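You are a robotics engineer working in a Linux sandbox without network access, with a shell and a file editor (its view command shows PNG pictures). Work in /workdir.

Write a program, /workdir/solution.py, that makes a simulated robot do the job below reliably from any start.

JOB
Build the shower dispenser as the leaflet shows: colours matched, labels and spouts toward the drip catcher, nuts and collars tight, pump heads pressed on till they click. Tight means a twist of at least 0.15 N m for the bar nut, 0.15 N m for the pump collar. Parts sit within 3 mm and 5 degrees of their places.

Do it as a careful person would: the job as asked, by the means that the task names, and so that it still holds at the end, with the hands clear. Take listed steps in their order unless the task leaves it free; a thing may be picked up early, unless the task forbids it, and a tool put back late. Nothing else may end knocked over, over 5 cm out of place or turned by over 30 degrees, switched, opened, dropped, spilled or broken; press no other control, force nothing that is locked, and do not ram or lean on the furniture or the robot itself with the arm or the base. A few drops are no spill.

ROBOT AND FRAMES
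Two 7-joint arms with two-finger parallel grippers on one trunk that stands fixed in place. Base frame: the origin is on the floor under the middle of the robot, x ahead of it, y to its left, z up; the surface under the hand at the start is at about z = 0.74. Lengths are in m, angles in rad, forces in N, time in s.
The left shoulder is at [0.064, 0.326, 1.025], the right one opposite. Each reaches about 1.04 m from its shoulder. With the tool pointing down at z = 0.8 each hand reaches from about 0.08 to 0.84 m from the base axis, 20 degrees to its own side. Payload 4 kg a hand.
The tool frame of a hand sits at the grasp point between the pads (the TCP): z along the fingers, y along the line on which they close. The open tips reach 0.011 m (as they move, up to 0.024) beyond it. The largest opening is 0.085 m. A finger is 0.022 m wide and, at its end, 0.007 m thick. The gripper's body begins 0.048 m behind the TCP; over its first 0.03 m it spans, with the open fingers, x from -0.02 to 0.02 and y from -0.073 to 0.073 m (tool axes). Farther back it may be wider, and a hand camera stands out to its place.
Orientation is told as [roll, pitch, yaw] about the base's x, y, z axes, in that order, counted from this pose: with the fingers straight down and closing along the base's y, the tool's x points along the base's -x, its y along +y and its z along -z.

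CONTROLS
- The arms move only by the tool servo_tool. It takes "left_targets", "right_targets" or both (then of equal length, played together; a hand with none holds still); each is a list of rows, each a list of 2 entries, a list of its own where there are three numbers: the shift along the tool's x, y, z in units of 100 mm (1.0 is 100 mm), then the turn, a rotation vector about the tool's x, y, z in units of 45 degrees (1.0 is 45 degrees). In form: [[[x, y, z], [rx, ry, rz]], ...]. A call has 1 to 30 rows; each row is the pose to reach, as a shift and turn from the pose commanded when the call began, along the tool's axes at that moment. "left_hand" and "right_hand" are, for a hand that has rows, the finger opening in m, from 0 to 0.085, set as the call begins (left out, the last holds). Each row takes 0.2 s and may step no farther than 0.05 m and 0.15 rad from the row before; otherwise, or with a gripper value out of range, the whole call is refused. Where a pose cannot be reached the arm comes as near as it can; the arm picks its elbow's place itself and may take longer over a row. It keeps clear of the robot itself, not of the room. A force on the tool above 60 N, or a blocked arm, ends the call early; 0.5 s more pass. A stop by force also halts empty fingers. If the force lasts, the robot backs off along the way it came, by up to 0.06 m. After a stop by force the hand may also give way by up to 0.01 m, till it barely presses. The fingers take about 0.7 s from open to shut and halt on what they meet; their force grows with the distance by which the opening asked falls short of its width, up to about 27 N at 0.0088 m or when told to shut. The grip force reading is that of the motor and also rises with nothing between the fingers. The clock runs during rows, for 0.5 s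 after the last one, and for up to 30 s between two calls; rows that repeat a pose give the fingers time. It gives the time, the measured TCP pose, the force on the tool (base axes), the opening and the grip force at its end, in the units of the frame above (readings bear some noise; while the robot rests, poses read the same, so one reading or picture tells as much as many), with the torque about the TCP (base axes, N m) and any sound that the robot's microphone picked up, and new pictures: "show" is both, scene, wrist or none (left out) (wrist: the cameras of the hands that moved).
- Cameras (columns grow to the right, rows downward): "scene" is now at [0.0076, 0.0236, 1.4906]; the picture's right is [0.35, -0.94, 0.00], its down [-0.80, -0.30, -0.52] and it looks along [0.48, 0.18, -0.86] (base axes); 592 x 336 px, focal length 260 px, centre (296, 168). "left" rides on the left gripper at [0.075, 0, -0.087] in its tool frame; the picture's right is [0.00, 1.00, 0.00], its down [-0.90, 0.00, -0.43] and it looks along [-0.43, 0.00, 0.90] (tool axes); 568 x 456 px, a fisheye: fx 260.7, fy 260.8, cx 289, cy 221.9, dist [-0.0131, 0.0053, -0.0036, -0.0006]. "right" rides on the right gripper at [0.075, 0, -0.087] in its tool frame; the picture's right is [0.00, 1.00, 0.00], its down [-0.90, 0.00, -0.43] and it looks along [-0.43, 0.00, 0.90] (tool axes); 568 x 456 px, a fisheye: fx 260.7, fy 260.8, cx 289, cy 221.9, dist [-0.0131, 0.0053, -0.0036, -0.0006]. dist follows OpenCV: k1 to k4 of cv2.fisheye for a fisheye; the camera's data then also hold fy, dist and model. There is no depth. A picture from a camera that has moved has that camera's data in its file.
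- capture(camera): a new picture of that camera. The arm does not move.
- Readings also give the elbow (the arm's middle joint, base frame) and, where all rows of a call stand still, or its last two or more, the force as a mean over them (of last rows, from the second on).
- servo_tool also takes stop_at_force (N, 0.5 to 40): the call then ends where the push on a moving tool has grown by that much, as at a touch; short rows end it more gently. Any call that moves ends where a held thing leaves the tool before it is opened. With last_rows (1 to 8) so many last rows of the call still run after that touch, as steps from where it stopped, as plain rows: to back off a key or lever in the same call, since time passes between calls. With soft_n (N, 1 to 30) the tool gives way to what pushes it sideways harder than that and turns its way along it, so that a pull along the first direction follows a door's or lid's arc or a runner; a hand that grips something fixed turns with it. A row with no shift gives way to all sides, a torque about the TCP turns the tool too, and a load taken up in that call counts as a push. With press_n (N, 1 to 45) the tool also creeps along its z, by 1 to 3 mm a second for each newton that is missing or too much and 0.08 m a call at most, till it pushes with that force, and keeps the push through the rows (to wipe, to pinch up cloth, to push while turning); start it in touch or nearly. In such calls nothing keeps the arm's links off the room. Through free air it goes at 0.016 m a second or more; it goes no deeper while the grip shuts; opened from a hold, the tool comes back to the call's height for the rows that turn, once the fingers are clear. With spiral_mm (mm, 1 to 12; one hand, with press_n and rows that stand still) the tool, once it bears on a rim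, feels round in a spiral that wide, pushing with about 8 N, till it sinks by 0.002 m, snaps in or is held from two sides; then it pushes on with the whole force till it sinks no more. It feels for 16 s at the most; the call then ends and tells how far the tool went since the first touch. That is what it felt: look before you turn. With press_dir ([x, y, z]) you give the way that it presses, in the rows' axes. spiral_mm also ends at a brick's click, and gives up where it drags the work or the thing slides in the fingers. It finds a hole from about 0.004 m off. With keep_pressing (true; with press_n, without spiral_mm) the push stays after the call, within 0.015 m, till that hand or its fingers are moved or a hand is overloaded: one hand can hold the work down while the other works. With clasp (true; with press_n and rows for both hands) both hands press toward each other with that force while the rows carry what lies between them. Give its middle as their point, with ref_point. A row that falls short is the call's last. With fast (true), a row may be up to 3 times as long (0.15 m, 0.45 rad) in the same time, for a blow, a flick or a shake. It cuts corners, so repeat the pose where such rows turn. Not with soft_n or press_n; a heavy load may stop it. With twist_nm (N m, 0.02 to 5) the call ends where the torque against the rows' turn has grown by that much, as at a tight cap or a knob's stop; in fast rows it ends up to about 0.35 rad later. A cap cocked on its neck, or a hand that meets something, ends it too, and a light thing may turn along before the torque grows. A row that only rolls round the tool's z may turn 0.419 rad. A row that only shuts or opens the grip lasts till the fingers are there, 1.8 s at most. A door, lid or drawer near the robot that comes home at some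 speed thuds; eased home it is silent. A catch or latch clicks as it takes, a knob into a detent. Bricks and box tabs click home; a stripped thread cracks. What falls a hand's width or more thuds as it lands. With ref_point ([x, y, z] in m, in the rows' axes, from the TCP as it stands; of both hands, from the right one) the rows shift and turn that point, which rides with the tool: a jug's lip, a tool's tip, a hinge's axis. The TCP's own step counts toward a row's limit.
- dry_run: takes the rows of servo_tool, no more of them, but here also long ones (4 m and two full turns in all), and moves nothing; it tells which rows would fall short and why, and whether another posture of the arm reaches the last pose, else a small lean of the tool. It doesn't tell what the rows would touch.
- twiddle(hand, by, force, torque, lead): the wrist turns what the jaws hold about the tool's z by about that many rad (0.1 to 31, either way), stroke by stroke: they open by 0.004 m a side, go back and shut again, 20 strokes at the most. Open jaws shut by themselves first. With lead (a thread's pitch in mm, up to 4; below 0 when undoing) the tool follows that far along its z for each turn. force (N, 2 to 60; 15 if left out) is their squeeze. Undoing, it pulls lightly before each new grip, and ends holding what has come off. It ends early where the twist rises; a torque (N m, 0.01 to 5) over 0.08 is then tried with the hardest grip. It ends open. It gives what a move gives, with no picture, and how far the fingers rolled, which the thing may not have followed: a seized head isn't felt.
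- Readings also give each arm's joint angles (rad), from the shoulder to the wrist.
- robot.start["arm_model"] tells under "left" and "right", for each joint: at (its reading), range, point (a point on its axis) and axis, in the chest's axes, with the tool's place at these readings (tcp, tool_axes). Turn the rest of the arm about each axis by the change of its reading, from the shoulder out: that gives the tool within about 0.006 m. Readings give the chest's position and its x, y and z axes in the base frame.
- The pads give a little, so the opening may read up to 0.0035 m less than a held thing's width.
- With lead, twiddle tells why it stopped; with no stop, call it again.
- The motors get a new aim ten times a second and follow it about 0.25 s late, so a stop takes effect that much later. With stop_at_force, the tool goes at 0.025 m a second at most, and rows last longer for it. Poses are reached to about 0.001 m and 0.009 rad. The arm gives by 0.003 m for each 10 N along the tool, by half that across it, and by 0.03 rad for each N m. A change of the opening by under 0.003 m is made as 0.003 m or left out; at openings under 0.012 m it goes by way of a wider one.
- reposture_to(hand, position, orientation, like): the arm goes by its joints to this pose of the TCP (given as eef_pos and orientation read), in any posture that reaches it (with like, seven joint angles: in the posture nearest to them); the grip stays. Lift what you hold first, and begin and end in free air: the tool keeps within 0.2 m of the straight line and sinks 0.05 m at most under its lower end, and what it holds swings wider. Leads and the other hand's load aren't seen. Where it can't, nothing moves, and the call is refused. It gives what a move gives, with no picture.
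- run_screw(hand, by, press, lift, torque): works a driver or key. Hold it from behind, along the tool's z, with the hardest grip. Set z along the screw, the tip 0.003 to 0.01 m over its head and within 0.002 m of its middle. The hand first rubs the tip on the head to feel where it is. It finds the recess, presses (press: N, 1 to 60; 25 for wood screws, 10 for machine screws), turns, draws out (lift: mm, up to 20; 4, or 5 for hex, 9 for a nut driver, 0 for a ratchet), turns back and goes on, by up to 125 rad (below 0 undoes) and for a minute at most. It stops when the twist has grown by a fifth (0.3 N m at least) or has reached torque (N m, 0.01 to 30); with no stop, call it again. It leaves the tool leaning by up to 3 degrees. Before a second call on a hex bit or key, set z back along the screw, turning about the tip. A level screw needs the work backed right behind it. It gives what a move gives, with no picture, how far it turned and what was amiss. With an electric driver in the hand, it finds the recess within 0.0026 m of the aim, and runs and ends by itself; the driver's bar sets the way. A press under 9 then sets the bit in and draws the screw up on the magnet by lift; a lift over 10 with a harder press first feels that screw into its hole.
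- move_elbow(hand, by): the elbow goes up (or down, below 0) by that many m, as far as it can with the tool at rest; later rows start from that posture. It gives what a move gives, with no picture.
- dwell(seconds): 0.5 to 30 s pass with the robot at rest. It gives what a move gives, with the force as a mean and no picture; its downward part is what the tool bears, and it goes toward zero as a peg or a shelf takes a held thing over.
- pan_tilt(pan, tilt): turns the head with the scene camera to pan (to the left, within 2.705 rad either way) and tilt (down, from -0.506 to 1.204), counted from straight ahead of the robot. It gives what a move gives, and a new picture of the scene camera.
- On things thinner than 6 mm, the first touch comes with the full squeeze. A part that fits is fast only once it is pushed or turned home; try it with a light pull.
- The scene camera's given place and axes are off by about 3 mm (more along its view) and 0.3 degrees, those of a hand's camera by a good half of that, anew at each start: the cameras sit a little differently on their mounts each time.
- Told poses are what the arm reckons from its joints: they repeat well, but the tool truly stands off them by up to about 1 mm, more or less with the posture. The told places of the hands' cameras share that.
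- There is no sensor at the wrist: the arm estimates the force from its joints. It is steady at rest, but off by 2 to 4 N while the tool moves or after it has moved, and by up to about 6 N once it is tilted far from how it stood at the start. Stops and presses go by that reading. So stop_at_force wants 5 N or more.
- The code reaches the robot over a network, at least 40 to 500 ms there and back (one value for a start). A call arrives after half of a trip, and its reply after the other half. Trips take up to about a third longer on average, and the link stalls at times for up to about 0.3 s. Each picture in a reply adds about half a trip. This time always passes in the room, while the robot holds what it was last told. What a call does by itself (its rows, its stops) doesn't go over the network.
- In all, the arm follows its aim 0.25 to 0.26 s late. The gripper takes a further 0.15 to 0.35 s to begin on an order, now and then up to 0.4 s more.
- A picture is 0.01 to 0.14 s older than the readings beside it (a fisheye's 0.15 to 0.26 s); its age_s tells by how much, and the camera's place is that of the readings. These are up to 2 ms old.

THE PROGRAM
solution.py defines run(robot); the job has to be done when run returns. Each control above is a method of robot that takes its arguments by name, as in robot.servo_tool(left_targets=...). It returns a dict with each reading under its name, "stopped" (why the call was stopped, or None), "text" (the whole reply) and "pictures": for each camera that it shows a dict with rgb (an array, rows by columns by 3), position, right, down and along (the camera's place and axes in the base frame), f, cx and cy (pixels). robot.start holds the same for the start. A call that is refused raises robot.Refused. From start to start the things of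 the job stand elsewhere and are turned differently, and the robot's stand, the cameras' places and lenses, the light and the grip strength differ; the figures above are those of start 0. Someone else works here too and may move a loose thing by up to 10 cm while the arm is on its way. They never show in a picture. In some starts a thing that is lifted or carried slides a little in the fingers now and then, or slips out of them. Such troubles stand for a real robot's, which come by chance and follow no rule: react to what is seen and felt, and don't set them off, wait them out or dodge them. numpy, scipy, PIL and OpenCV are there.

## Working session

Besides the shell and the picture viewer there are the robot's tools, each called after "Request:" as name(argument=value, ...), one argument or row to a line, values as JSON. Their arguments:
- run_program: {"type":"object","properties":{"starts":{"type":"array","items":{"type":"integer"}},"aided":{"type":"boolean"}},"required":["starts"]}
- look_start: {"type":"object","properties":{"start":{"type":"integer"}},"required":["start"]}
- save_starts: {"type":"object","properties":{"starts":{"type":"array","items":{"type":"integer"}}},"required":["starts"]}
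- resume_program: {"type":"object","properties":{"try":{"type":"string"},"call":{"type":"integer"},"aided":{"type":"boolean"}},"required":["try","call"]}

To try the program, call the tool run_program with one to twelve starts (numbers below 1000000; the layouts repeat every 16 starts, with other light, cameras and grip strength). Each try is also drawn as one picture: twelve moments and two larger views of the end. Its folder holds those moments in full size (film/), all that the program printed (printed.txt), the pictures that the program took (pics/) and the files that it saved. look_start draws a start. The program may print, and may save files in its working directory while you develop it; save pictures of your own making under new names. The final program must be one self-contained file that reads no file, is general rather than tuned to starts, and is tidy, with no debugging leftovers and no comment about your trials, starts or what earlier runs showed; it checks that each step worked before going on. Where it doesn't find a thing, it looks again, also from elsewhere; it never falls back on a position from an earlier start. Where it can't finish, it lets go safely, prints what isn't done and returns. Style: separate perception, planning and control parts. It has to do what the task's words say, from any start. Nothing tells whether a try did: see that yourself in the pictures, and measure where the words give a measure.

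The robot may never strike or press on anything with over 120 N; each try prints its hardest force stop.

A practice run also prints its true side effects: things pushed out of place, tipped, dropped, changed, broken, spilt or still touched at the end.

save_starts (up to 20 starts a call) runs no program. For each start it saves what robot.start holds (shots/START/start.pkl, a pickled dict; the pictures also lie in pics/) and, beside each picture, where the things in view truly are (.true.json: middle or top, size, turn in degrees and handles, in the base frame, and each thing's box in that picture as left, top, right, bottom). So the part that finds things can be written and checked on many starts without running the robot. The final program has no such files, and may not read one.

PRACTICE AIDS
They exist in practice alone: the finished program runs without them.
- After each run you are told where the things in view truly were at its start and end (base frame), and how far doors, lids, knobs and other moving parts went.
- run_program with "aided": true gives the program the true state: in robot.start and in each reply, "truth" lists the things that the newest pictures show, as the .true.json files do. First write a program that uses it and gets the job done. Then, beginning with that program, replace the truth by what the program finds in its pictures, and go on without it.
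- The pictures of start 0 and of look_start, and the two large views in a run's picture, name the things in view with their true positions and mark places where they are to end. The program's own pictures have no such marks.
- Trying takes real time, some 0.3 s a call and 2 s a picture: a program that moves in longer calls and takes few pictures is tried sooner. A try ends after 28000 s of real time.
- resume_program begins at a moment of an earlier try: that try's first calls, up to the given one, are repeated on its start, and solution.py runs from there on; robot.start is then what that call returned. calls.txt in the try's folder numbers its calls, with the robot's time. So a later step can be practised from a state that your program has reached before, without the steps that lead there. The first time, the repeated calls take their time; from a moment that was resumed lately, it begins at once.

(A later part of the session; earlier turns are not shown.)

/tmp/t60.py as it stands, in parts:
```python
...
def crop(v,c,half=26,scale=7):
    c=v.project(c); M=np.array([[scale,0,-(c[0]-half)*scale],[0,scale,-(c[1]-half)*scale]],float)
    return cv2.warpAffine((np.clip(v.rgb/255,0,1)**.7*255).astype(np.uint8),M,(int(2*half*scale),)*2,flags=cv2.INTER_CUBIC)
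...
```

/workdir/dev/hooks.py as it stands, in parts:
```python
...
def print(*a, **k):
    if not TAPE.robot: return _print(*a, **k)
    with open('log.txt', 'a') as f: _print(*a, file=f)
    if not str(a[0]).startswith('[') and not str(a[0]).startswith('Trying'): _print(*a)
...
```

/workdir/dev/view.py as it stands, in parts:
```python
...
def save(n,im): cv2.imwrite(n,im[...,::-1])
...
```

Request:
run_program(
  starts=[161,162,163,164,165,166,167,168,169,170,171,172],
  aided=false,
)

```text
start 161: the program ran to its end; ended at 2084 s after 574 calls; force stops 0; side effects: none; picture: runs/035_start161/film.png
truly, at the start (base frame, m): dispenser stand middle [0.45, 0.269, 0.804], turned -23.0 degrees; drip catcher middle [0.419, 0.621, 0.753], turned -88.0 degrees; locking bar middle [0.344, 0.619, 0.76], turned -88.0 degrees; shampoo flask middle [0.512, 0.54, 0.808], turned -88.0 degrees; marker ring middle [0.327, 0.03, 0.748], turned -90.0 degrees; pump core middle [0.545, 0.07, 0.812], turned -90.0 degrees; conditioner flask middle [0.506, 0.709, 0.808], turned -88.0 degrees; marker ring middle [0.327, -0.035, 0.748], turned -90.0 degrees; pump core middle [0.545, 0.0, 0.812], turned -90.0 degrees; shower gel flask middle [0.509, 0.625, 0.808], turned -88.0 degrees; marker ring middle [0.327, 0.095, 0.748], turned -90.0 degrees; pump core middle [0.545, -0.07, 0.812], turned -90.0 degrees; bar nut middle [0.327, -0.098, 0.75], turned -90.0 degrees; bar nut middle [0.392, -0.098, 0.75], turned -90.0 degrees; pump collar middle [0.392, 0.095, 0.753], turned -90.0 degrees; pump head middle [0.46, 0.062, 0.755], turned -90.0 degrees
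truly, at the end (base frame, m): dispenser stand middle [0.45, 0.269, 0.804], turned -23.0 degrees; drip catcher middle [0.437, 0.236, 0.761], turned 157.0 degrees; locking bar middle [0.461, 0.294, 0.853], turned 157.0 degrees; shampoo flask middle [0.395, 0.321, 0.816], turned -23.0 degrees; marker ring middle [0.395, 0.321, 0.861], turned -85.0 degrees; conditioner flask middle [0.461, 0.293, 0.816], turned -23.0 degrees; marker ring middle [0.461, 0.293, 0.861], turned -52.0 degrees; pump core middle [0.461, 0.294, 0.844], turned -68.0 degrees; shower gel flask middle [0.527, 0.266, 0.816], turned -21.0 degrees; marker ring middle [0.527, 0.266, 0.861], turned -38.0 degrees; pump core middle [0.527, 0.266, 0.844], turned -51.0 degrees; bar nut middle [0.573, 0.246, 0.863], turned -42.0 degrees; bar nut middle [0.348, 0.342, 0.863], turned -72.0 degrees; pump collar middle [0.527, 0.266, 0.876], turned -65.0 degrees; pump head middle [0.387, 0.303, 0.909], turned -23.0 degrees; pump collar middle [0.461, 0.293, 0.876], turned 87.0 degrees
Trying again: the pump head slipped out of the fingers.
Stopped: the pump head isn't to be seen. Not done: pump head.

start 162: the program ran to its end; ended at 1640 s after 431 calls; force stops 0; side effects: none; picture: runs/035_start162/film.png
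truly, at the start (base frame, m): dispenser stand middle [0.507, 0.106, 0.804], turned -101.0 degrees; drip catcher middle [0.465, 0.42, 0.753], turned -90.0 degrees; locking bar middle [0.39, 0.42, 0.76], turned -90.0 degrees; shampoo flask middle [0.555, 0.335, 0.808], turned -90.0 degrees; marker ring middle [0.377, -0.17, 0.748], turned -90.0 degrees; pump core middle [0.595, -0.13, 0.812], turned -90.0 degrees; conditioner flask middle [0.555, 0.505, 0.808], turned -90.0 degrees; marker ring middle [0.377, -0.235, 0.748], turned -90.0 degrees; pump core middle [0.595, -0.2, 0.812], turned -90.0 degrees; shower gel flask middle [0.555, 0.42, 0.808], turned -90.0 degrees; marker ring middle [0.377, -0.105, 0.748], turned -90.0 degrees; pump core middle [0.595, -0.27, 0.812], turned -90.0 degrees; bar nut middle [0.377, -0.298, 0.75], turned -90.0 degrees; bar nut middle [0.442, -0.298, 0.75], turned -90.0 degrees; pump collar middle [0.442, -0.105, 0.753], turned -90.0 degrees; pump head middle [0.51, -0.138, 0.755], turned -90.0 degrees
truly, at the end (base frame, m): dispenser stand middle [0.507, 0.105, 0.804], turned -101.0 degrees; drip catcher middle [0.473, 0.113, 0.761], turned 79.0 degrees; locking bar middle [0.534, 0.101, 0.853], turned 79.0 degrees; shampoo flask middle [0.547, 0.171, 0.816], turned -100.0 degrees; marker ring middle [0.547, 0.171, 0.861], turned -101.0 degrees; conditioner flask middle [0.534, 0.101, 0.816], turned -101.0 degrees; marker ring middle [0.535, 0.1, 0.861], turned -70.0 degrees; pump core middle [0.533, 0.101, 0.844], turned -70.0 degrees; shower gel flask middle [0.52, 0.029, 0.816], turned -100.0 degrees; marker ring middle [0.52, 0.029, 0.861], turned -119.0 degrees; pump core middle [0.521, 0.03, 0.844], turned -70.0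 degrees; bar nut middle [0.557, 0.22, 0.863], turned -15.0 degrees; bar nut middle [0.511, -0.019, 0.863], turned -105.0 degrees; pump collar middle [0.547, 0.171, 0.876], turned -40.0 degrees; pump head middle [0.528, 0.174, 0.91], turned -101.0 degrees; pump collar middle [0.534, 0.101, 0.876], turned -16.0 degrees

start 163: the program ran to its end; ended at 1654 s after 445 calls; force stops 0; side effects: none; picture: runs/035_start163/film.png
truly, at the start (base frame, m): dispenser stand middle [0.449, 0.211, 0.804], turned 44.0 degrees; drip catcher middle [0.407, 0.554, 0.753], turned 92.0 degrees; locking bar middle [0.34, 0.52, 0.76], turned -90.0 degrees; shampoo flask middle [0.505, 0.435, 0.808], turned -90.0 degrees; marker ring middle [0.336, -0.056, 0.748], turned -90.0 degrees; pump core middle [0.554, -0.015, 0.812], turned -90.0 degrees; conditioner flask middle [0.505, 0.605, 0.808], turned -90.0 degrees; marker ring middle [0.336, -0.121, 0.748], turned -90.0 degrees; pump core middle [0.554, -0.085, 0.812], turned -90.0 degrees; shower gel flask middle [0.505, 0.52, 0.808], turned -90.0 degrees; marker ring middle [0.336, 0.009, 0.748], turned -90.0 degrees; pump core middle [0.554, -0.155, 0.812], turned -90.0 degrees; bar nut middle [0.336, -0.184, 0.75], turned -90.0 degrees; bar nut middle [0.401, -0.184, 0.75], turned -90.0 degrees; pump collar middle [0.401, 0.009, 0.753], turned -90.0 degrees; pump head middle [0.469, -0.024, 0.755], turned -90.0 degrees
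truly, at the end (base frame, m): dispenser stand middle [0.449, 0.211, 0.804], turned 44.0 degrees; drip catcher middle [0.475, 0.185, 0.761], turned 44.0 degrees; locking bar middle [0.431, 0.23, 0.853], turned -136.0 degrees; shampoo flask middle [0.38, 0.18, 0.816], turned 44.0 degrees; marker ring middle [0.38, 0.179, 0.861], turned -34.0 degrees; pump core middle [0.379, 0.18, 0.844], turned -90.0 degrees; conditioner flask middle [0.43, 0.23, 0.816], turned 45.0 degrees; marker ring middle [0.43, 0.23, 0.861], turned -91.0 degrees; pump core middle [0.431, 0.229, 0.844], turned -61.0 degrees; shower gel flask middle [0.482, 0.281, 0.816], turned 45.0 degrees; marker ring middle [0.482, 0.28, 0.861], turned -31.0 degrees; pump core middle [0.482, 0.28, 0.844], turned -47.0 degrees; bar nut middle [0.518, 0.315, 0.863], turned 12.0 degrees; bar nut middle [0.343, 0.145, 0.863], turned -4.0 degrees; pump collar middle [0.38, 0.18, 0.876], turned -109.0 degrees; pump head middle [0.393, 0.166, 0.91], turned 45.0 degrees

start 164: the program ran to its end; ended at 1571 s after 413 calls; force stops 0; side effects: none; picture: runs/035_start164/film.png
truly, at the start (base frame, m): dispenser stand middle [0.461, 0.215, 0.804], turned -91.0 degrees; drip catcher middle [0.415, 0.52, 0.753], turned -90.0 degrees; locking bar middle [0.34, 0.52, 0.76], turned -90.0 degrees; shampoo flask middle [0.505, 0.435, 0.808], turned -90.0 degrees; marker ring middle [0.328, -0.062, 0.748], turned -87.0 degrees; pump core middle [0.544, -0.011, 0.812], turned -87.0 degrees; conditioner flask middle [0.505, 0.605, 0.808], turned -90.0 degrees; marker ring middle [0.332, -0.127, 0.748], turned -87.0 degrees; pump core middle [0.548, -0.081, 0.812], turned -87.0 degrees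; shower gel flask middle [0.505, 0.52, 0.808], turned -90.0 degrees; marker ring middle [0.325, 0.003, 0.748], turned -87.0 degrees; pump core middle [0.551, -0.151, 0.812], turned -87.0 degrees; bar nut middle [0.335, -0.19, 0.75], turned -87.0 degrees; bar nut middle [0.4, -0.187, 0.75], turned -87.0 degrees; pump collar middle [0.39, 0.006, 0.753], turned -87.0 degrees; pump head middle [0.459, -0.023, 0.755], turned -87.0 degrees
truly, at the end (base frame, m): dispenser stand middle [0.462, 0.215, 0.804], turned -91.0 degrees; drip catcher middle [0.426, 0.216, 0.761], turned 89.0 degrees; locking bar middle [0.489, 0.215, 0.853], turned 89.0 degrees; shampoo flask middle [0.489, 0.286, 0.816], turned -89.0 degrees; marker ring middle [0.489, 0.287, 0.861], turned -91.0 degrees; pump core middle [0.489, 0.214, 0.844], turned -60.0 degrees; conditioner flask middle [0.489, 0.214, 0.816], turned -90.0 degrees; marker ring middle [0.489, 0.215, 0.861], turned -61.0 degrees; pump core middle [0.49, 0.286, 0.844], turned -45.0 degrees; shower gel flask middle [0.487, 0.142, 0.816], turned -90.0 degrees; marker ring middle [0.488, 0.143, 0.861], turned -91.0 degrees; pump core middle [0.488, 0.142, 0.844], turned -75.0 degrees; bar nut middle [0.487, 0.092, 0.863], turned -95.0 degrees; bar nut middle [0.49, 0.336, 0.863], turned 25.0 degrees; pump collar middle [0.489, 0.286, 0.876], turned -60.0 degrees; pump head middle [0.47, 0.286, 0.909], turned -90.0 degrees

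start 165: the program ran to its end; ended at 1678 s after 427 calls; force stops 0; side effects: none; picture: runs/035_start165/film.png
truly, at the start (base frame, m): dispenser stand middle [0.463, 0.141, 0.804], turned -153.0 degrees; drip catcher middle [0.468, 0.455, 0.753], turned -90.0 degrees; locking bar middle [0.393, 0.455, 0.76], turned -90.0 degrees; shampoo flask middle [0.559, 0.371, 0.808], turned -90.0 degrees; marker ring middle [0.377, -0.12, 0.748], turned -90.0 degrees; pump core middle [0.595, -0.08, 0.812], turned -90.0 degrees; conditioner flask middle [0.558, 0.541, 0.808], turned -90.0 degrees; marker ring middle [0.377, -0.185, 0.748], turned -90.0 degrees; pump core middle [0.595, -0.15, 0.812], turned -90.0 degrees; shower gel flask middle [0.558, 0.456, 0.808], turned -90.0 degrees; marker ring middle [0.377, -0.055, 0.748], turned -90.0 degrees; pump core middle [0.595, -0.22, 0.812], turned -90.0 degrees; bar nut middle [0.377, -0.248, 0.75], turned -90.0 degrees; bar nut middle [0.442, -0.248, 0.75], turned -90.0 degrees; pump collar middle [0.442, -0.055, 0.753], turned -90.0 degrees; pump head middle [0.51, -0.088, 0.755], turned -90.0 degrees
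truly, at the end (base frame, m): dispenser stand middle [0.463, 0.14, 0.804], turned -153.0 degrees; drip catcher middle [0.447, 0.172, 0.761], turned -153.0 degrees; locking bar middle [0.476, 0.116, 0.853], turned -153.0 degrees; shampoo flask middle [0.539, 0.149, 0.816], turned -153.0 degrees; marker ring middle [0.539, 0.149, 0.861], turned -35.0 degrees; pump core middle [0.539, 0.148, 0.844], turned -79.0 degrees; conditioner flask middle [0.476, 0.116, 0.816], turned -153.0 degrees; marker ring middle [0.475, 0.117, 0.861], turned -94.0 degrees; pump core middle [0.476, 0.116, 0.844], turned -77.0 degrees; shower gel flask middle [0.411, 0.084, 0.816], turned -153.0 degrees; marker ring middle [0.411, 0.084, 0.861], turned -63.0 degrees; pump core middle [0.411, 0.084, 0.844], turned -78.0 degrees; bar nut middle [0.584, 0.171, 0.863], turned 9.0 degrees; bar nut middle [0.366, 0.061, 0.863], turned -51.0 degrees; pump collar middle [0.539, 0.149, 0.876], turned -51.0 degrees; pump head middle [0.531, 0.166, 0.909], turned -154.0 degrees

start 166: the program ran to its end; ended at 1969 s after 541 calls; force stops 0; side effects: none; picture: runs/035_start166/film.png
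truly, at the start (base frame, m): dispenser stand middle [0.484, 0.226, 0.804], turned 11.0 degrees; drip catcher middle [0.467, 0.542, 0.753], turned -86.0 degrees; locking bar middle [0.393, 0.537, 0.76], turned -86.0 degrees; shampoo flask middle [0.563, 0.464, 0.808], turned -86.0 degrees; marker ring middle [0.376, -0.073, 0.748], turned -87.0 degrees; pump core middle [0.591, -0.02, 0.812], turned -87.0 degrees; conditioner flask middle [0.551, 0.634, 0.808], turned -86.0 degrees; marker ring middle [0.38, -0.137, 0.748], turned -87.0 degrees; pump core middle [0.595, -0.09, 0.812], turned -87.0 degrees; shower gel flask middle [0.557, 0.549, 0.808], turned -86.0 degrees; marker ring middle [0.372, -0.008, 0.748], turned -87.0 degrees; pump core middle [0.599, -0.16, 0.812], turned -87.0 degrees; bar nut middle [0.383, -0.2, 0.75], turned -87.0 degrees; bar nut middle [0.448, -0.197, 0.75], turned -87.0 degrees; pump collar middle [0.437, -0.004, 0.753], turned -87.0 degrees; pump head middle [0.506, -0.033, 0.755], turned -87.0 degrees
truly, at the end (base frame, m): dispenser stand middle [0.484, 0.226, 0.804], turned 11.0 degrees; drip catcher middle [0.492, 0.19, 0.761], turned -169.0 degrees; locking bar middle [0.48, 0.251, 0.853], turned -169.0 degrees; shampoo flask middle [0.409, 0.238, 0.816], turned 11.0 degrees; marker ring middle [0.409, 0.238, 0.861], turned -59.0 degrees; pump core middle [0.409, 0.239, 0.844], turned -79.0 degrees; conditioner flask middle [0.48, 0.252, 0.816], turned 12.0 degrees; marker ring middle [0.479, 0.252, 0.861], turned -49.0 degrees; pump core middle [0.48, 0.252, 0.844], turned -48.0 degrees; shower gel flask middle [0.551, 0.265, 0.816], turned 11.0 degrees; marker ring middle [0.551, 0.264, 0.861], turned -49.0 degrees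; pump core middle [0.551, 0.265, 0.844], turned -50.0 degrees; bar nut middle [0.599, 0.274, 0.863], turned -66.0 degrees; bar nut middle [0.359, 0.23, 0.863], turned -16.0 degrees; pump collar middle [0.409, 0.238, 0.876], turned -66.0 degrees; pump head middle [0.484, 0.232, 0.909], turned 11.0 degrees
Trying again: the fingers were held up beside the pump head.
Trying again: the fingers missed the pump head.
Trying again: the pump head was set down for a better grip.
Trying again: the pump head was set down for a better grip.

start 167: the program ran to its end; ended at 1759 s after 425 calls; force stops 0; side effects: none; picture: runs/035_start167/film.png
truly, at the start (base frame, m): dispenser stand middle [0.436, 0.308, 0.804], turned -92.0 degrees; drip catcher middle [0.424, 0.651, 0.753], turned -89.0 degrees; locking bar middle [0.349, 0.649, 0.76], turned -89.0 degrees; shampoo flask middle [0.516, 0.568, 0.808], turned -89.0 degrees; marker ring middle [0.327, 0.03, 0.748], turned -90.0 degrees; pump core middle [0.545, 0.07, 0.812], turned -90.0 degrees; conditioner flask middle [0.512, 0.738, 0.808], turned -89.0 degrees; marker ring middle [0.327, -0.035, 0.748], turned -90.0 degrees; pump core middle [0.545, 0.0, 0.812], turned -90.0 degrees; shower gel flask middle [0.514, 0.653, 0.808], turned -89.0 degrees; marker ring middle [0.327, 0.095, 0.748], turned -90.0 degrees; pump core middle [0.545, -0.07, 0.812], turned -90.0 degrees; bar nut middle [0.327, -0.098, 0.75], turned -90.0 degrees; bar nut middle [0.392, -0.098, 0.75], turned -90.0 degrees; pump collar middle [0.392, 0.095, 0.753], turned -90.0 degrees; pump head middle [0.46, 0.062, 0.755], turned -90.0 degrees
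truly, at the end (base frame, m): dispenser stand middle [0.436, 0.308, 0.804], turned -92.0 degrees; drip catcher middle [0.4, 0.31, 0.761], turned 88.0 degrees; locking bar middle [0.463, 0.308, 0.853], turned 88.0 degrees; shampoo flask middle [0.466, 0.38, 0.816], turned -91.0 degrees; marker ring middle [0.465, 0.38, 0.861], turned -3.0 degrees; pump core middle [0.466, 0.379, 0.844], turned -47.0 degrees; conditioner flask middle [0.463, 0.307, 0.816], turned -91.0 degrees; marker ring middle [0.463, 0.308, 0.861], turned 15.0 degrees; pump core middle [0.463, 0.307, 0.844], turned -60.0 degrees; shower gel flask middle [0.46, 0.235, 0.816], turned -91.0 degrees; marker ring middle [0.46, 0.236, 0.861], turned -93.0 degrees; pump core middle [0.461, 0.235, 0.844], turned -60.0 degrees; bar nut middle [0.467, 0.429, 0.863], turned 39.0 degrees; bar nut middle [0.459, 0.186, 0.863], turned -81.0 degrees; pump collar middle [0.466, 0.38, 0.876], turned -80.0 degrees; pump head middle [0.444, 0.308, 0.909], turned -92.0 degrees
Trying again: the ring isn't where it was.

start 168: the program ran to its end; ended at 1800 s after 469 calls; force stops 0; side effects: none; picture: runs/035_start168/film.png
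truly, at the start (base frame, m): dispenser stand middle [0.394, 0.202, 0.804], turned -169.0 degrees; drip catcher middle [0.368, 0.47, 0.753], turned -89.0 degrees; locking bar middle [0.293, 0.469, 0.76], turned -89.0 degrees; shampoo flask middle [0.459, 0.386, 0.808], turned -89.0 degrees; marker ring middle [0.281, -0.112, 0.748], turned -91.0 degrees; pump core middle [0.5, -0.076, 0.812], turned -91.0 degrees; conditioner flask middle [0.456, 0.556, 0.808], turned -89.0 degrees; marker ring middle [0.28, -0.177, 0.748], turned -91.0 degrees; pump core middle [0.498, -0.146, 0.812], turned -91.0 degrees; shower gel flask middle [0.458, 0.471, 0.808], turned -89.0 degrees; marker ring middle [0.282, -0.047, 0.748], turned -91.0 degrees; pump core middle [0.497, -0.216, 0.812], turned -91.0 degrees; bar nut middle [0.279, -0.24, 0.75], turned -91.0 degrees; bar nut middle [0.344, -0.241, 0.75], turned -91.0 degrees; pump collar middle [0.347, -0.048, 0.753], turned -91.0 degrees; pump head middle [0.414, -0.082, 0.755], turned -91.0 degrees
truly, at the end (base frame, m): dispenser stand middle [0.393, 0.202, 0.804], turned -169.0 degrees; drip catcher middle [0.387, 0.238, 0.761], turned -169.0 degrees; locking bar middle [0.399, 0.176, 0.853], turned -169.0 degrees; shampoo flask middle [0.469, 0.189, 0.816], turned -168.0 degrees; marker ring middle [0.469, 0.189, 0.861], turned -73.0 degrees; pump core middle [0.469, 0.189, 0.844], turned -63.0 degrees; conditioner flask middle [0.399, 0.176, 0.816], turned -169.0 degrees; marker ring middle [0.399, 0.177, 0.861], turned -98.0 degrees; pump core middle [0.399, 0.176, 0.844], turned -63.0 degrees; shower gel flask middle [0.328, 0.162, 0.816], turned -169.0 degrees; marker ring middle [0.328, 0.162, 0.861],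 turned -34.0 degrees; pump core middle [0.328, 0.162, 0.844], turned -17.0 degrees; bar nut middle [0.518, 0.199, 0.863], turned -27.0 degrees; bar nut middle [0.279, 0.153, 0.863], turned -41.0 degrees; pump collar middle [0.469, 0.189, 0.876], turned -67.0 degrees; pump head middle [0.466, 0.208, 0.909], turned -169.0 degrees
Trying again: the drip catcher isn't where it was.
Trying again: there was no room to grasp the drip catcher.

start 169: the program ran to its end; ended at 1636 s after 419 calls; force stops 0; side effects: none; picture: runs/035_start169/film.png
truly, at the start (base frame, m): dispenser stand middle [0.448, 0.266, 0.804], turned -128.0 degrees; drip catcher middle [0.415, 0.57, 0.753], turned -90.0 degrees; locking bar middle [0.34, 0.57, 0.76], turned -90.0 degrees; shampoo flask middle [0.505, 0.485, 0.808], turned -90.0 degrees; marker ring middle [0.327, -0.02, 0.748], turned -90.0 degrees; pump core middle [0.545, 0.02, 0.812], turned -90.0 degrees; conditioner flask middle [0.505, 0.655, 0.808], turned -90.0 degrees; marker ring middle [0.327, -0.085, 0.748], turned -90.0 degrees; pump core middle [0.545, -0.05, 0.812], turned -90.0 degrees; shower gel flask middle [0.505, 0.57, 0.808], turned -90.0 degrees; marker ring middle [0.327, 0.045, 0.748], turned -90.0 degrees; pump core middle [0.545, -0.12, 0.812], turned -90.0 degrees; bar nut middle [0.327, -0.148, 0.75], turned -90.0 degrees; bar nut middle [0.392, -0.148, 0.75], turned -90.0 degrees; pump collar middle [0.392, 0.045, 0.753], turned -90.0 degrees; pump head middle [0.46, 0.012, 0.755], turned -90.0 degrees
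truly, at the end (base frame, m): dispenser stand middle [0.446, 0.267, 0.804], turned -128.0 degrees; drip catcher middle [0.418, 0.29, 0.761], turned -128.0 degrees; locking bar middle [0.467, 0.25, 0.853], turned -129.0 degrees; shampoo flask middle [0.512, 0.307, 0.816], turned -127.0 degrees; marker ring middle [0.512, 0.307, 0.861], turned -9.0 degrees; pump core middle [0.512, 0.307, 0.844], turned -67.0 degrees; conditioner flask middle [0.466, 0.25, 0.816], turned -128.0 degrees; marker ring middle [0.466, 0.251, 0.861], turned -69.0 degrees; pump core middle [0.467, 0.25, 0.844], turned -52.0 degrees; shower gel flask middle [0.422, 0.194, 0.816], turned -129.0 degrees; marker ring middle [0.422, 0.194, 0.861], turned 6.0 degrees; pump core middle [0.423, 0.194, 0.844], turned -69.0 degrees; bar nut middle [0.391, 0.155, 0.863], turned 16.0 degrees; bar nut middle [0.543, 0.346, 0.863], turned -24.0 degrees; pump collar middle [0.512, 0.307, 0.876], turned -35.0 degrees; pump head middle [0.496, 0.32, 0.909], turned -128.0 degrees

start 170: the program ran to its end; ended at 1666 s after 430 calls; force stops 0; side effects: none; picture: runs/035_start170/film.png
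truly, at the start (base frame, m): dispenser stand middle [0.451, 0.217, 0.804], turned -20.0 degrees; drip catcher middle [0.415, 0.52, 0.753], turned -90.0 degrees; locking bar middle [0.34, 0.52, 0.76], turned -90.0 degrees; shampoo flask middle [0.505, 0.435, 0.808], turned -90.0 degrees; marker ring middle [0.327, -0.07, 0.748], turned -90.0 degrees; pump core middle [0.545, -0.03, 0.812], turned -90.0 degrees; conditioner flask middle [0.505, 0.605, 0.808], turned -90.0 degrees; marker ring middle [0.327, -0.135, 0.748], turned -90.0 degrees; pump core middle [0.545, -0.1, 0.812], turned -90.0 degrees; shower gel flask middle [0.505, 0.52, 0.808], turned -90.0 degrees; marker ring middle [0.327, -0.005, 0.748], turned -90.0 degrees; pump core middle [0.545, -0.17, 0.812], turned -90.0 degrees; bar nut middle [0.327, -0.198, 0.75], turned -90.0 degrees; bar nut middle [0.392, -0.198, 0.75], turned -90.0 degrees; pump collar middle [0.392, -0.005, 0.753], turned -90.0 degrees; pump head middle [0.46, -0.038, 0.755], turned -90.0 degrees
truly, at the end (base frame, m): dispenser stand middle [0.451, 0.217, 0.804], turned -20.0 degrees; drip catcher middle [0.439, 0.182, 0.761], turned 160.0 degrees; locking bar middle [0.46, 0.242, 0.853], turned 161.0 degrees; shampoo flask middle [0.392, 0.266, 0.816], turned -19.0 degrees; marker ring middle [0.392, 0.266, 0.861], turned -49.0 degrees; pump core middle [0.392, 0.266, 0.844], turned -66.0 degrees; conditioner flask middle [0.46, 0.242, 0.816], turned -19.0 degrees; marker ring middle [0.46, 0.241, 0.861], turned -79.0 degrees; pump core middle [0.46, 0.243, 0.844], turned -64.0 degrees; shower gel flask middle [0.528, 0.218, 0.816], turned -20.0 degrees; marker ring middle [0.528, 0.217, 0.861], turned -20.0 degrees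; pump core middle [0.527, 0.218, 0.844], turned -65.0 degrees; bar nut middle [0.345, 0.283, 0.863], turned -39.0 degrees; bar nut middle [0.575, 0.202, 0.863], turned -39.0 degrees; pump collar middle [0.392, 0.266, 0.876], turned -57.0 degrees; pump head middle [0.386, 0.247, 0.909], turned -19.0 degrees
Trying again: the drip catcher isn't where it was.

start 171: the program ran to its end; ended at 1600 s after 413 calls; force stops 0; side effects: none; picture: runs/035_start171/film.png
truly, at the start (base frame, m): dispenser stand middle [0.547, 0.277, 0.804], turned 12.0 degrees; drip catcher middle [0.517, 0.584, 0.753], turned -83.0 degrees; locking bar middle [0.442, 0.557, 0.76], turned -87.0 degrees; shampoo flask middle [0.611, 0.48, 0.808], turned -87.0 degrees; marker ring middle [0.427, -0.02, 0.748], turned -90.0 degrees; pump core middle [0.645, 0.02, 0.812], turned -90.0 degrees; conditioner flask middle [0.603, 0.65, 0.808], turned -87.0 degrees; marker ring middle [0.427, -0.085, 0.748], turned -90.0 degrees; pump core middle [0.645, -0.05, 0.812], turned -90.0 degrees; shower gel flask middle [0.607, 0.565, 0.808], turned -87.0 degrees; marker ring middle [0.427, 0.045, 0.748], turned -90.0 degrees; pump core middle [0.645, -0.12, 0.812], turned -90.0 degrees; bar nut middle [0.427, -0.148, 0.75], turned -90.0 degrees; bar nut middle [0.492, -0.148, 0.75], turned -90.0 degrees; pump collar middle [0.492, 0.045, 0.753], turned -90.0 degrees; pump head middle [0.56, 0.012, 0.755], turned -90.0 degrees
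truly, at the end (base frame, m): dispenser stand middle [0.547, 0.277, 0.804], turned 12.0 degrees; drip catcher middle [0.554, 0.243, 0.761], turned -168.0 degrees; locking bar middle [0.542, 0.304, 0.853], turned -168.0 degrees; shampoo flask middle [0.471, 0.288, 0.816], turned 12.0 degrees; marker ring middle [0.472, 0.287, 0.861], turned -48.0 degrees; pump core middle [0.471, 0.288, 0.844], turned -63.0 degrees; conditioner flask middle [0.541, 0.303, 0.816], turned 12.0 degrees; marker ring middle [0.541, 0.302, 0.861], turned -48.0 degrees; pump core middle [0.542, 0.303, 0.844], turned -63.0 degrees; shower gel flask middle [0.612, 0.318, 0.816], turned 12.0 degrees; marker ring middle [0.612, 0.318, 0.861], turned -48.0 degrees; pump core middle [0.613, 0.319, 0.844], turned -63.0 degrees; bar nut middle [0.422, 0.278, 0.863], turned -51.0 degrees; bar nut middle [0.66, 0.329, 0.863], turned -51.0 degrees; pump collar middle [0.471, 0.288, 0.876], turned -83.0 degrees; pump head middle [0.475, 0.269, 0.909], turned 12.0 degrees

start 172: the program ran to its end; ended at 1845 s after 460 calls; force stops 0; side effects: none; picture: runs/035_start172/film.png
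truly, at the start (base frame, m): dispenser stand middle [0.5, 0.219, 0.804], turned 83.0 degrees; drip catcher middle [0.419, 0.548, 0.753], turned -90.0 degrees; locking bar middle [0.344, 0.548, 0.76], turned -90.0 degrees; shampoo flask middle [0.509, 0.463, 0.808], turned -90.0 degrees; marker ring middle [0.335, -0.054, 0.748], turned -93.0 degrees; pump core middle [0.555, -0.024, 0.812], turned -93.0 degrees; conditioner flask middle [0.509, 0.633, 0.808], turned -90.0 degrees; marker ring middle [0.332, -0.119, 0.748], turned -93.0 degrees; pump core middle [0.551, -0.094, 0.812], turned -93.0 degrees; shower gel flask middle [0.509, 0.548, 0.808], turned -90.0 degrees; marker ring middle [0.338, 0.011, 0.748], turned -93.0 degrees; pump core middle [0.548, -0.164, 0.812], turned -93.0 degrees; bar nut middle [0.329, -0.182, 0.75], turned -93.0 degrees; bar nut middle [0.394, -0.185, 0.75], turned -93.0 degrees; pump collar middle [0.403, 0.008, 0.753], turned -93.0 degrees; pump head middle [0.469, -0.028, 0.755], turned -93.0 degrees
truly, at the end (base frame, m): dispenser stand middle [0.499, 0.219, 0.804], turned 83.0 degrees; drip catcher middle [0.534, 0.214, 0.761], turned 83.0 degrees; locking bar middle [0.471, 0.222, 0.853], turned 83.0 degrees; shampoo flask middle [0.463, 0.15, 0.816], turned 84.0 degrees; marker ring middle [0.464, 0.15, 0.861], turned -98.0 degrees; pump core middle [0.463, 0.15, 0.844], turned -81.0 degrees; conditioner flask middle [0.472, 0.222, 0.816], turned 84.0 degrees; marker ring middle [0.472, 0.222, 0.861], turned -67.0 degrees; pump core middle [0.472, 0.222, 0.844], turned -66.0 degrees; shower gel flask middle [0.48, 0.294, 0.816], turned 84.0 degrees; marker ring middle [0.48, 0.294, 0.861], turned -8.0 degrees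; pump core middle [0.481, 0.294, 0.844], turned -53.0 degrees; bar nut middle [0.458, 0.101, 0.863], turned -90.0 degrees; bar nut middle [0.486, 0.343, 0.864], turned 140.0 degrees; pump collar middle [0.463, 0.15, 0.876], turned -59.0 degrees; pump head middle [0.501, 0.292, 0.909], turned 84.0 degrees
Trying again: the pump head isn't where it was.
Trying again: the pump head isn't where it was.
```

View /workdir/runs/035_start161/film.png

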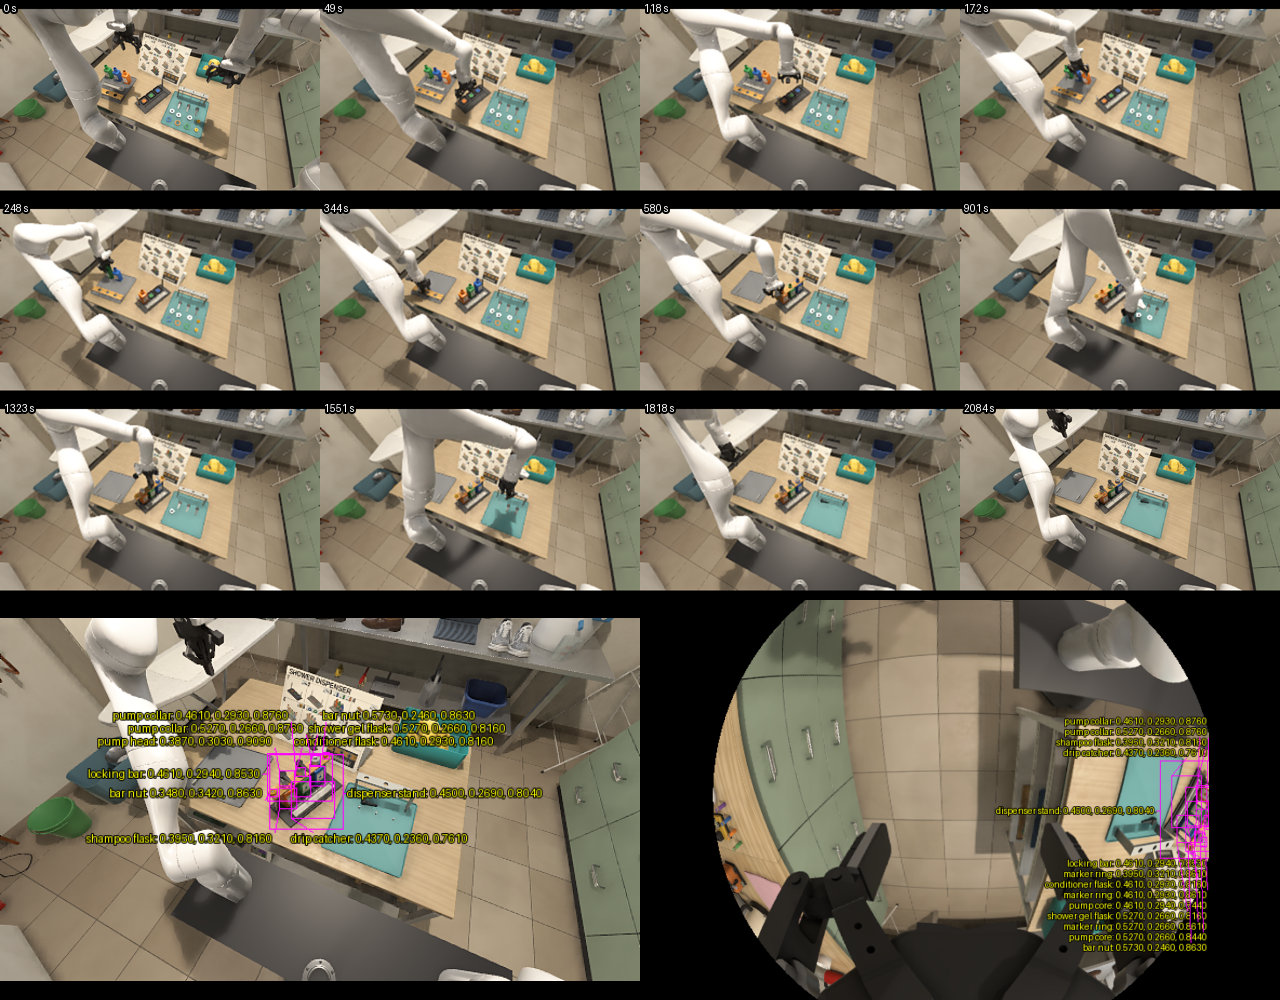

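```bash
cd /workdir; cp solution.py old/final_035.py; ls runs/035_start161 runs/035_start161/film; ls runs/035_start161/pics | tail -100 | tr '\n' ' '; sed -n 400,440p runs/035_start161/calls.txt | cut -c1-200
```

```text
runs/035_start161:
calls.txt
film
film.png
pics
printed.txt
solution.py

runs/035_start161/film:
00_0s.png
01_49s.png
02_118s.png
03_172s.png
04_248s.png
05_344s.png
06_580s.png
07_901s.png
08_1323s.png
09_1551s.png
10_1818s.png
11_2084s.png
544_left.json 544_left.png 545_left.json 545_left.png 546_left.json 546_left.png 547_left.json 547_left.png 548_left.json 548_left.png 549_left.json 549_left.png 550_left.json 550_left.png 551_left.json 551_left.png 552_left.json 552_left.png 553_left.json 553_left.png 554_left.json 554_left.png 557_left.json 557_left.png 561_left.json 561_left.png 565_left.json 565_left.png 569_left.json 569_left.png 574_left.json 574_left.png 578_left.json 578_left.png 582_left.json 582_left.png 586_left.json 586_left.png 590_left.json 590_left.png 594_left.json 594_left.png 598_left.json 598_left.png 600_left.json 600_left.png 602_left.json 602_left.png 603_left.json 603_left.png 604_left.json 604_left.png 605_left.json 605_left.png 606_left.json 606_left.png 607_left.json 607_left.png 608_left.json 608_left.png 610_left.json 610_left.png 611_left.json 611_left.png 612_left.json 612_left.png 613_left.json 613_left.png 614_left.json 614_left.png 615_left.json 615_left.png 616_left.json 616_left.png 617_left.json 617_left.png 618_left.json 618_left.png 619_left.json 619_left.png 620_left.json 620_left.png 621_left.json 621_left.png 622_left.json 622_left.png 623_left.json 623_left.png 624_left.json 624_left.png 625_left.json 625_left.png 626_left.json 626_left.png 627_left.json 627_left.png 628_left.json 628_left.png 629_left.json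 629_left.png 400 1592.4 s servo_tool
401 1596.0 s servo_tool
402 1598.9 s servo_tool
403 1600.1 s servo_tool
404 1602.8 s servo_tool
405 1609.0 s servo_tool
406 1610.2 s servo_tool
407 1611.3 s servo_tool
408 1613.3 s servo_tool
409 1615.3 s servo_tool
410 1617.2 s servo_tool
411 1618.6 s servo_tool
412 1622.6 s servo_tool
413 1624.5 s servo_tool
414 1626.5 s servo_tool
415 1628.4 s servo_tool
416 1630.3 s servo_tool
417 1632.2 s servo_tool
418 1634.1 s servo_tool
419 1636.1 s servo_tool
420 1638.0 s servo_tool
421 1655.3 s servo_tool
422 1660.3 s servo_tool
423 1661.5 s servo_tool
424 1663.0 s servo_tool
425 1664.0 s servo_tool
426 1669.0 s servo_tool
427 1670.3 s servo_tool
428 1671.8 s servo_tool
429 1673.0 s servo_tool
430 1675.3 s servo_tool
431 1676.5 s servo_tool
432 1677.5 s servo_tool
433 1678.9 s servo_tool
434 1683.9 s servo_tool
435 1685.2 s servo_tool
436 1692.0 s servo_tool
437 1693.4 s servo_tool
438 1696.5 s servo_tool
439 1697.7 s servo_tool
440 1699.0 s servo_tool
```

```bash
cd /workdir; python3 - <<'E'
from PIL import Image
a=Image.open('runs/035_start161/film/11_2084s.png'); print(a.size)
w,h=a.size
b=a.crop((int(.38*w),int(.33*h),int(.72*w),int(.75*h))).resize((1200,830),Image.LANCZOS); b.save('/tmp/a.png')
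E
ls runs/035_start161/pics | grep png | sed -n 125,175p | tr '\n' ' '; sed -n 395,412p runs/035_start161/calls.txt; cat runs/035_start161/pics/544_left.json
```

```text
(640, 400)
380_left.png 383_left.png 388_left.png 390_left.png 395_left.png 396_left.png 402_left.png 405_left.png 409_left.png 412_left.png 417_left.png 419_left.png 431_left.png 434_left.png 439_left.png 441_left.png 454_left.png 457_left.png 462_left.png 463_left.png 464_left.png 465_left.png 466_left.png 467_left.png 468_left.png 469_left.png 471_left.png 472_left.png 475_left.png 479_left.png 483_left.png 487_left.png 491_left.png 495_left.png 499_left.png 501_left.png 504_left.png 507_left.png 511_left.png 513_left.png 514_left.png 515_left.png 516_left.png 517_left.png 518_left.png 519_left.png 520_left.png 521_left.png 522_left.png 523_left.png 524_left.png 395 1585.6 s servo_tool
396 1587.0 s servo_tool
397 1588.4 s servo_tool
398 1589.3 s servo_tool
399 1591.1 s servo_tool
400 1592.4 s servo_tool
401 1596.0 s servo_tool
402 1598.9 s servo_tool
403 1600.1 s servo_tool
404 1602.8 s servo_tool
405 1609.0 s servo_tool
406 1610.2 s servo_tool
407 1611.3 s servo_tool
408 1613.3 s servo_tool
409 1615.3 s servo_tool
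410 1617.2 s servo_tool
411 1618.6 s servo_tool
412 1622.6 s servo_tool
{"position": [0.4618, 0.8296, 1.0769], "right": [0.7808, -0.6248, 0.0017], "down": [-0.5652, -0.7053, 0.4278], "along": [-0.266, -0.335, -0.9039], "f": 260.7, "cx": 289.0, "cy": 221.9, "fy": 260.8, "dist": [-0.0131, 0.0053, -0.0036, -0.0006], "model": "fisheye", "age_s": 0.192}
```

View /tmp/a.png

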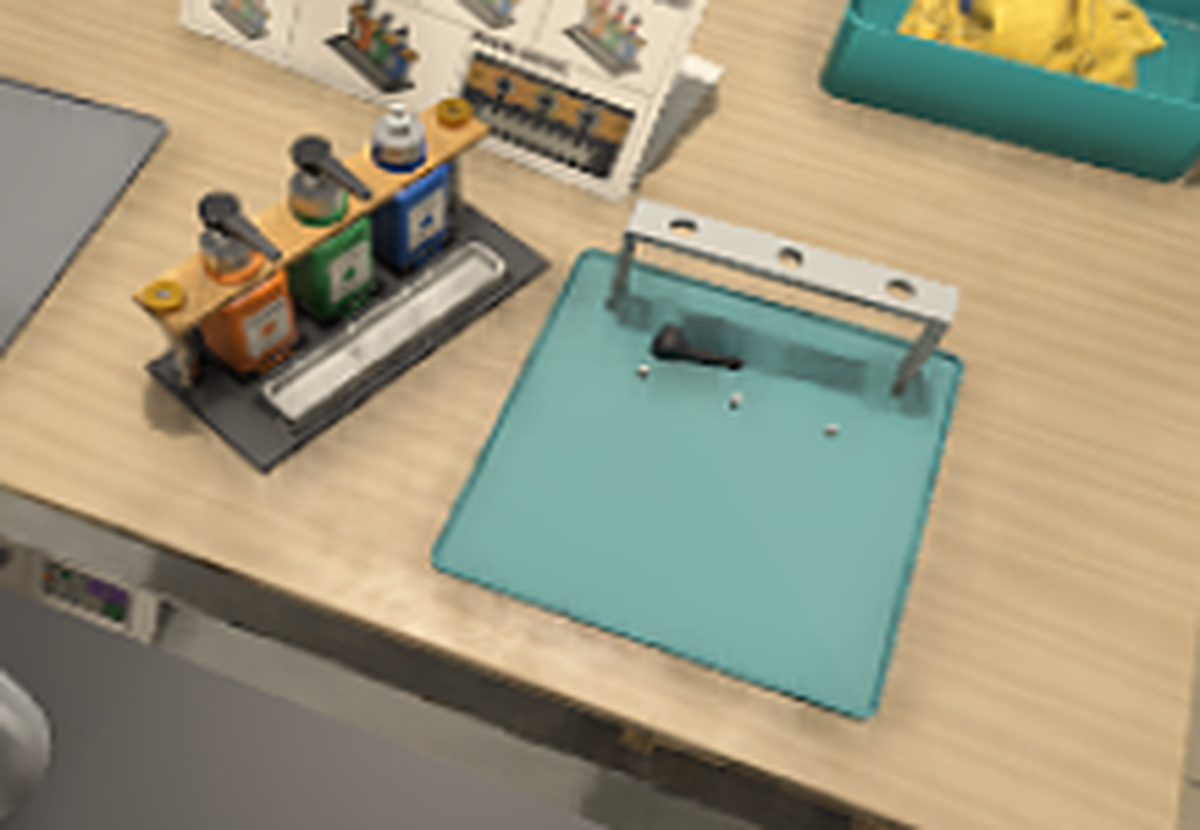

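```bash
cd /workdir; python3 - <<'E'
from PIL import Image, ImageDraw
ids=[454,457,462,463,464,465,466,467,468,469,471,472]
W,H=426,342
m=Image.new('RGB',(W*4,H*3))
for i,k in enumerate(ids):
    a=Image.open(f'runs/035_start161/pics/{k}_left.png').resize((W,H),Image.LANCZOS)
    ImageDraw.Draw(a).text((4,4),str(k),fill='yellow')
    m.paste(a,(W*(i%4),H*(i//4)))
m.save('/tmp/a.png')
E
cat dev/hooks.py | head -120
```

```text
# ---------------- development harness (not part of the final program) ----------------
import os, pickle, time, traceback, glob as _glob
np.set_printoptions(suppress=True, linewidth=220, precision=4)
class Tape:
    def __init__(self, robot, old=None, upto=None):
        self.robot, self.log, self.n = robot, [], 0
        self.Refused = robot.Refused if robot else RuntimeError
        self.old, self.upto, self.truth = [], upto, {}
        if old:
            with open(old + '/tape.pkl', 'rb') as f:
                try:
                    while True: self.old.append(pickle.load(f))
                except EOFError: pass
        self.out = open('tape.pkl', 'wb') if robot else None
        self.start = self.back(0) if old else robot.start
        self.keep('start', {}, self.start)
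    def back(self, n):
        r = dict(self.old[n][2]); r['pictures'] = {k: dict(p, rgb=cv2.imdecode(p['png'], 1)) for k, p in (r.get('pictures') or {}).items() if 'png' in p}
        return r
    def keep(self, name, kw, r):
        self.reply = r
        slim = dict(r, pictures={k: {'png': p['png'] if 'png' in p else cv2.imencode('.png', p['rgb'])[1], **{a: b for a, b in p.items() if a != 'rgb'}} for k, p in (r.get('pictures') or {}).items()})
        if self.out: pickle.dump((name, kw, slim), self.out); self.out.flush()
        if r.get('truth') is not None: self.truth = r['truth']
    def __getattr__(self, name):
        def call(**kw):
            self.n += 1
            if self.old and self.n <= (self.upto or 10**9):
                if self.n >= len(self.old): raise SystemExit('tape ends')
                if self.old[self.n][0] != name or sorted(self.old[self.n][1]) != sorted(kw) or (name == 'servo_tool' and 'left_targets' in kw and np.abs(np.subtract(kw['left_targets'][-1], self.old[self.n][1]['left_targets'][-1])).max() > .1):
                    print('  !! tape differs at', self.n, name, sorted(kw), self.old[self.n][0], sorted(self.old[self.n][1]))
                    if not self.robot: raise SystemExit
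                r = self.back(self.n)
            else:
                r = getattr(self.robot, name)(**kw)
            self.keep(name, kw, r)
            if r.get('heard') or (r['stopped'] and 'changed by as much' not in r['stopped']): say('   ~', name, r.get('heard'), r['stopped'], r['left_ft_force'][2])
            if 'spiral_mm' in kw: say('   ~spiral', r.get('the left tool went since the first touch'))
            return r
        return call
_print = print
def print(*a, **k):
    if not TAPE.robot: return _print(*a, **k)
    with open('log.txt', 'a') as f: _print(*a, file=f)
    if not str(a[0]).startswith('[') and not str(a[0]).startswith('Trying'): _print(*a)
def say(*a): print(f"[{TAPE.n} {TAPE.reply['t']:.0f}s]", *a)
def note(tag, **k):
    if TAPE.robot:
        with open('notes.pkl', 'ab') as f: pickle.dump((tag, TAPE.n, k), f)
def mm(v): return np.round(np.asarray(v) * 1000, 1)
def dpose(a, b):
    d = inverse(a) @ b; return f"{mm(d[:3,3])} {np.round(np.degrees(turn_of(d[:3,:3])),1)}"
def spy(owner, name, after):
    inner = getattr(owner, name) if not isinstance(owner, dict) else owner[name]
    def outer(*a, **k):
        r = inner(*a, **k); after(r, *a, **k); return r
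    owner.__setitem__(name, outer) if isinstance(owner, dict) else setattr(owner, name, outer)
def before(owner, name, first):
    inner = getattr(owner, name)
    def outer(*a, **k):
        first(*a, **k); return inner(*a, **k)
    setattr(owner, name, outer)
LAST = {}
spy(globals(), 'fit', lambda r, views, shape, pose, leeway, in_hand=False: LAST.update(fit=r, start=pose, views=views, shape=shape))
spy(globals(), 'grip_seen', lambda r, view, kind, pose: say(f'   in hand {r.score:.2f} seen {r.seen:.2f} foot', mm(view.hand_pose[:3,:3].T @ (r.pose[:3,3] - pose[:3,3])), np.round(np.degrees(view.hand_pose[:3,:3].T @ turn_of(r.pose[:3,:3] @ pose[:3,:3].T)), 1)))
spy(globals(), 'settled', lambda r, views, thing, pose: len(views) == 2 and say(f"   at {r[:3,3]} yaw {np.degrees(yaw_of(r)):.0f} tilt {np.degrees(tilt_of(r)):.0f} free z {pose[2,3]:.4f} score {LAST['fit'].score:.2f}"))
spy(globals(), 'discover', lambda r, plan, t, o: (r is None or TAPE.n > 30) and say('   found', t.kind.name, t.colour or '', r and f'{r.pose[:3,3]} {np.degrees(yaw_of(r.pose)):.0f} {np.degrees(tilt_of(r.pose)):.0f} {r.score:.2f}'))
spy(globals(), 'sighted', lambda r, views, t, pose, reach: r is None and (reach != 0.003 or pose is t.pose) and say('   not sighted', t.kind.name, f"{LAST['fit'].score:.2f} {LAST['fit'].seen:.2f}"))
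spy(globals(), 'seated', lambda r, views, kind, pose: say('   measured', r and f"{dpose(pose, r.pose)} score {r.score:.2f} seen {r.seen:.2f}"))
spy(Scout, 'calibrate', lambda r, b: say('mount', mm(b.mount), 'stand', b.stand.position, np.degrees(yaw_of(b.stand.pose)).round(1)))
before(Builder, 'install', lambda b, step: say('STEP', step, step.seat[0], f'cpu {time.process_time():.0f}'))
before(Carrier, 'take', lambda s, g: (g.blind or g.cost > 3 or g.opening < g.load.span + .01) and say(f'   grasp cost {g.cost:.1f} blind {g.blind} span {g.load.span:.3f} slack {g.opening - g.load.span:.3f} tcp in thing', mm(inverse(g.load.in_tool)[:3,3])))
spy(globals(), 'discover_fallen', lambda rr, views, t, *a: say('   fallen?', len(views), t.kind.name, [f'{carry(r.pose, t.shape.middle).round(3)} tilt {np.degrees(tilt_of(r.pose)):.0f} score {r.score:.2f} seen {r.seen:.2f}' for r in rr[:2]], truth_of(t)))
before(Scout, 'search', lambda s, t, views, area, floors, *a: note('search', kind=t.kind.name, colour=t.colour, pose=t.pose, low=area[0], high=area[1], floors=floors, views=len(views), mount=s.mount, known=[(k.kind.name, k.pose, None if k.shape is k.kind.shape else (list(map(tuple, k.shape.blocks)), k.shape.drawn)) for k in s.scene.planner(but=t).things]))
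spy(Scout, 'examine', lambda r, s, t: (note('searched', ok=r, pose=t.pose, fallen=t.fallen), say('   searched', r, 'fallen', t.fallen, f'tilt {np.degrees(tilt_of(t.pose)):.0f}', f'cpu {time.process_time():.0f}')))
spy(Carrier, 'put_down', lambda r, c, pose: say(f'   put down at {pose[:3,3]} tilt {np.degrees(tilt_of(pose)):.0f} pitch {c.arm.hand.pitch:.2f} F {c.arm.force} cpu {time.process_time():.0f}'))
def truth_of(t):
    key = {'bar': 'locking', 'pump head': 'head', 'pump core': 'core'}.get(t.kind.name, t.kind.name)
    return [(k['centre'], k.get('tilt')) for k in TAPE.truth if key in k['name'] and (k.get('tilt') or t.pose is None or spacing(k['centre'], t.position) < 0.25)]
spy(Builder, 'pick', lambda r, b, t, step=None: say(f'   picked w {b.arm.width:.4f} yaw-mid {b.arm.hand.yaw - b.scene.reach.middle_yaw(b.arm.hand.position):.2f} pitch {b.arm.hand.pitch:.2f} roll {b.arm.hand.roll:.2f} dev', mm(b.arm.hand.position - b.arm.commanded.position)))
spy(Scout, 'true_start', lambda r, b, step, views: say(f"   seat {r[:3,3]} guide {mm((inverse(b.scene.start(step)) @ r)[:2,3])} score {LAST['fit'].score:.2f} stand yaw {np.degrees(yaw_of(b.stand.pose)):.1f}"))
spy(Carrier, 'insert', lambda r, b, goal: say(f'   inserted dev', mm(b.arm.hand.position - goal.position), 'F', b.arm.force, f'pitch {b.arm.hand.pitch:.2f}'))
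spy(Scene, 'sits', lambda r, s, part, step, *a: say('   sits', r, dpose(s.seat(step), part.pose)))
spy(Arm, 'screw', lambda r, a, *x: say('   screwed', r, a.hand.position))
spy(Carrier, 'press_home', lambda r, c, h: say('   pressed', mm(c.arm.hand.position[2] - h), 'F', c.arm.force))
before(Scout, 'check_grip', lambda b, view: note('grip', kind=b.carrier.load.thing.kind.name, in_tool=b.carrier.load.in_tool, mount=b.mount))
_build0 = Builder.build
def _guard(self):
    try: Builder.build0(self)
    except (Setback, self.robot.Refused): raise
    except Exception as e: print('CRASH', repr(e)[:150], [(f.name, f.lineno) for f in traceback.extract_tb(e.__traceback__) if f.name != 'outer'][-4:]); raise
Builder.build0, Builder.build = _build0, _guard
_run = run
def run(robot, old=None, upto=None):
    global TAPE
    cv2.setNumThreads(1)
    if robot and RESUME: old, upto = RESUME
    TAPE = Tape(robot, old, upto)
    try: _run(TAPE)
    except Exception as e: print('CRASH', repr(e)[:150], [(f.name, f.lineno) for f in traceback.extract_tb(e.__traceback__) if f.name != 'outer'][-4:])
    say('END', f'cpu {time.process_time():.0f}')
before_seated = seated
def seated(views, kind, pose):
    note('seated', kind=kind.name, pose=pose); return before_seated(views, kind, pose)
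```

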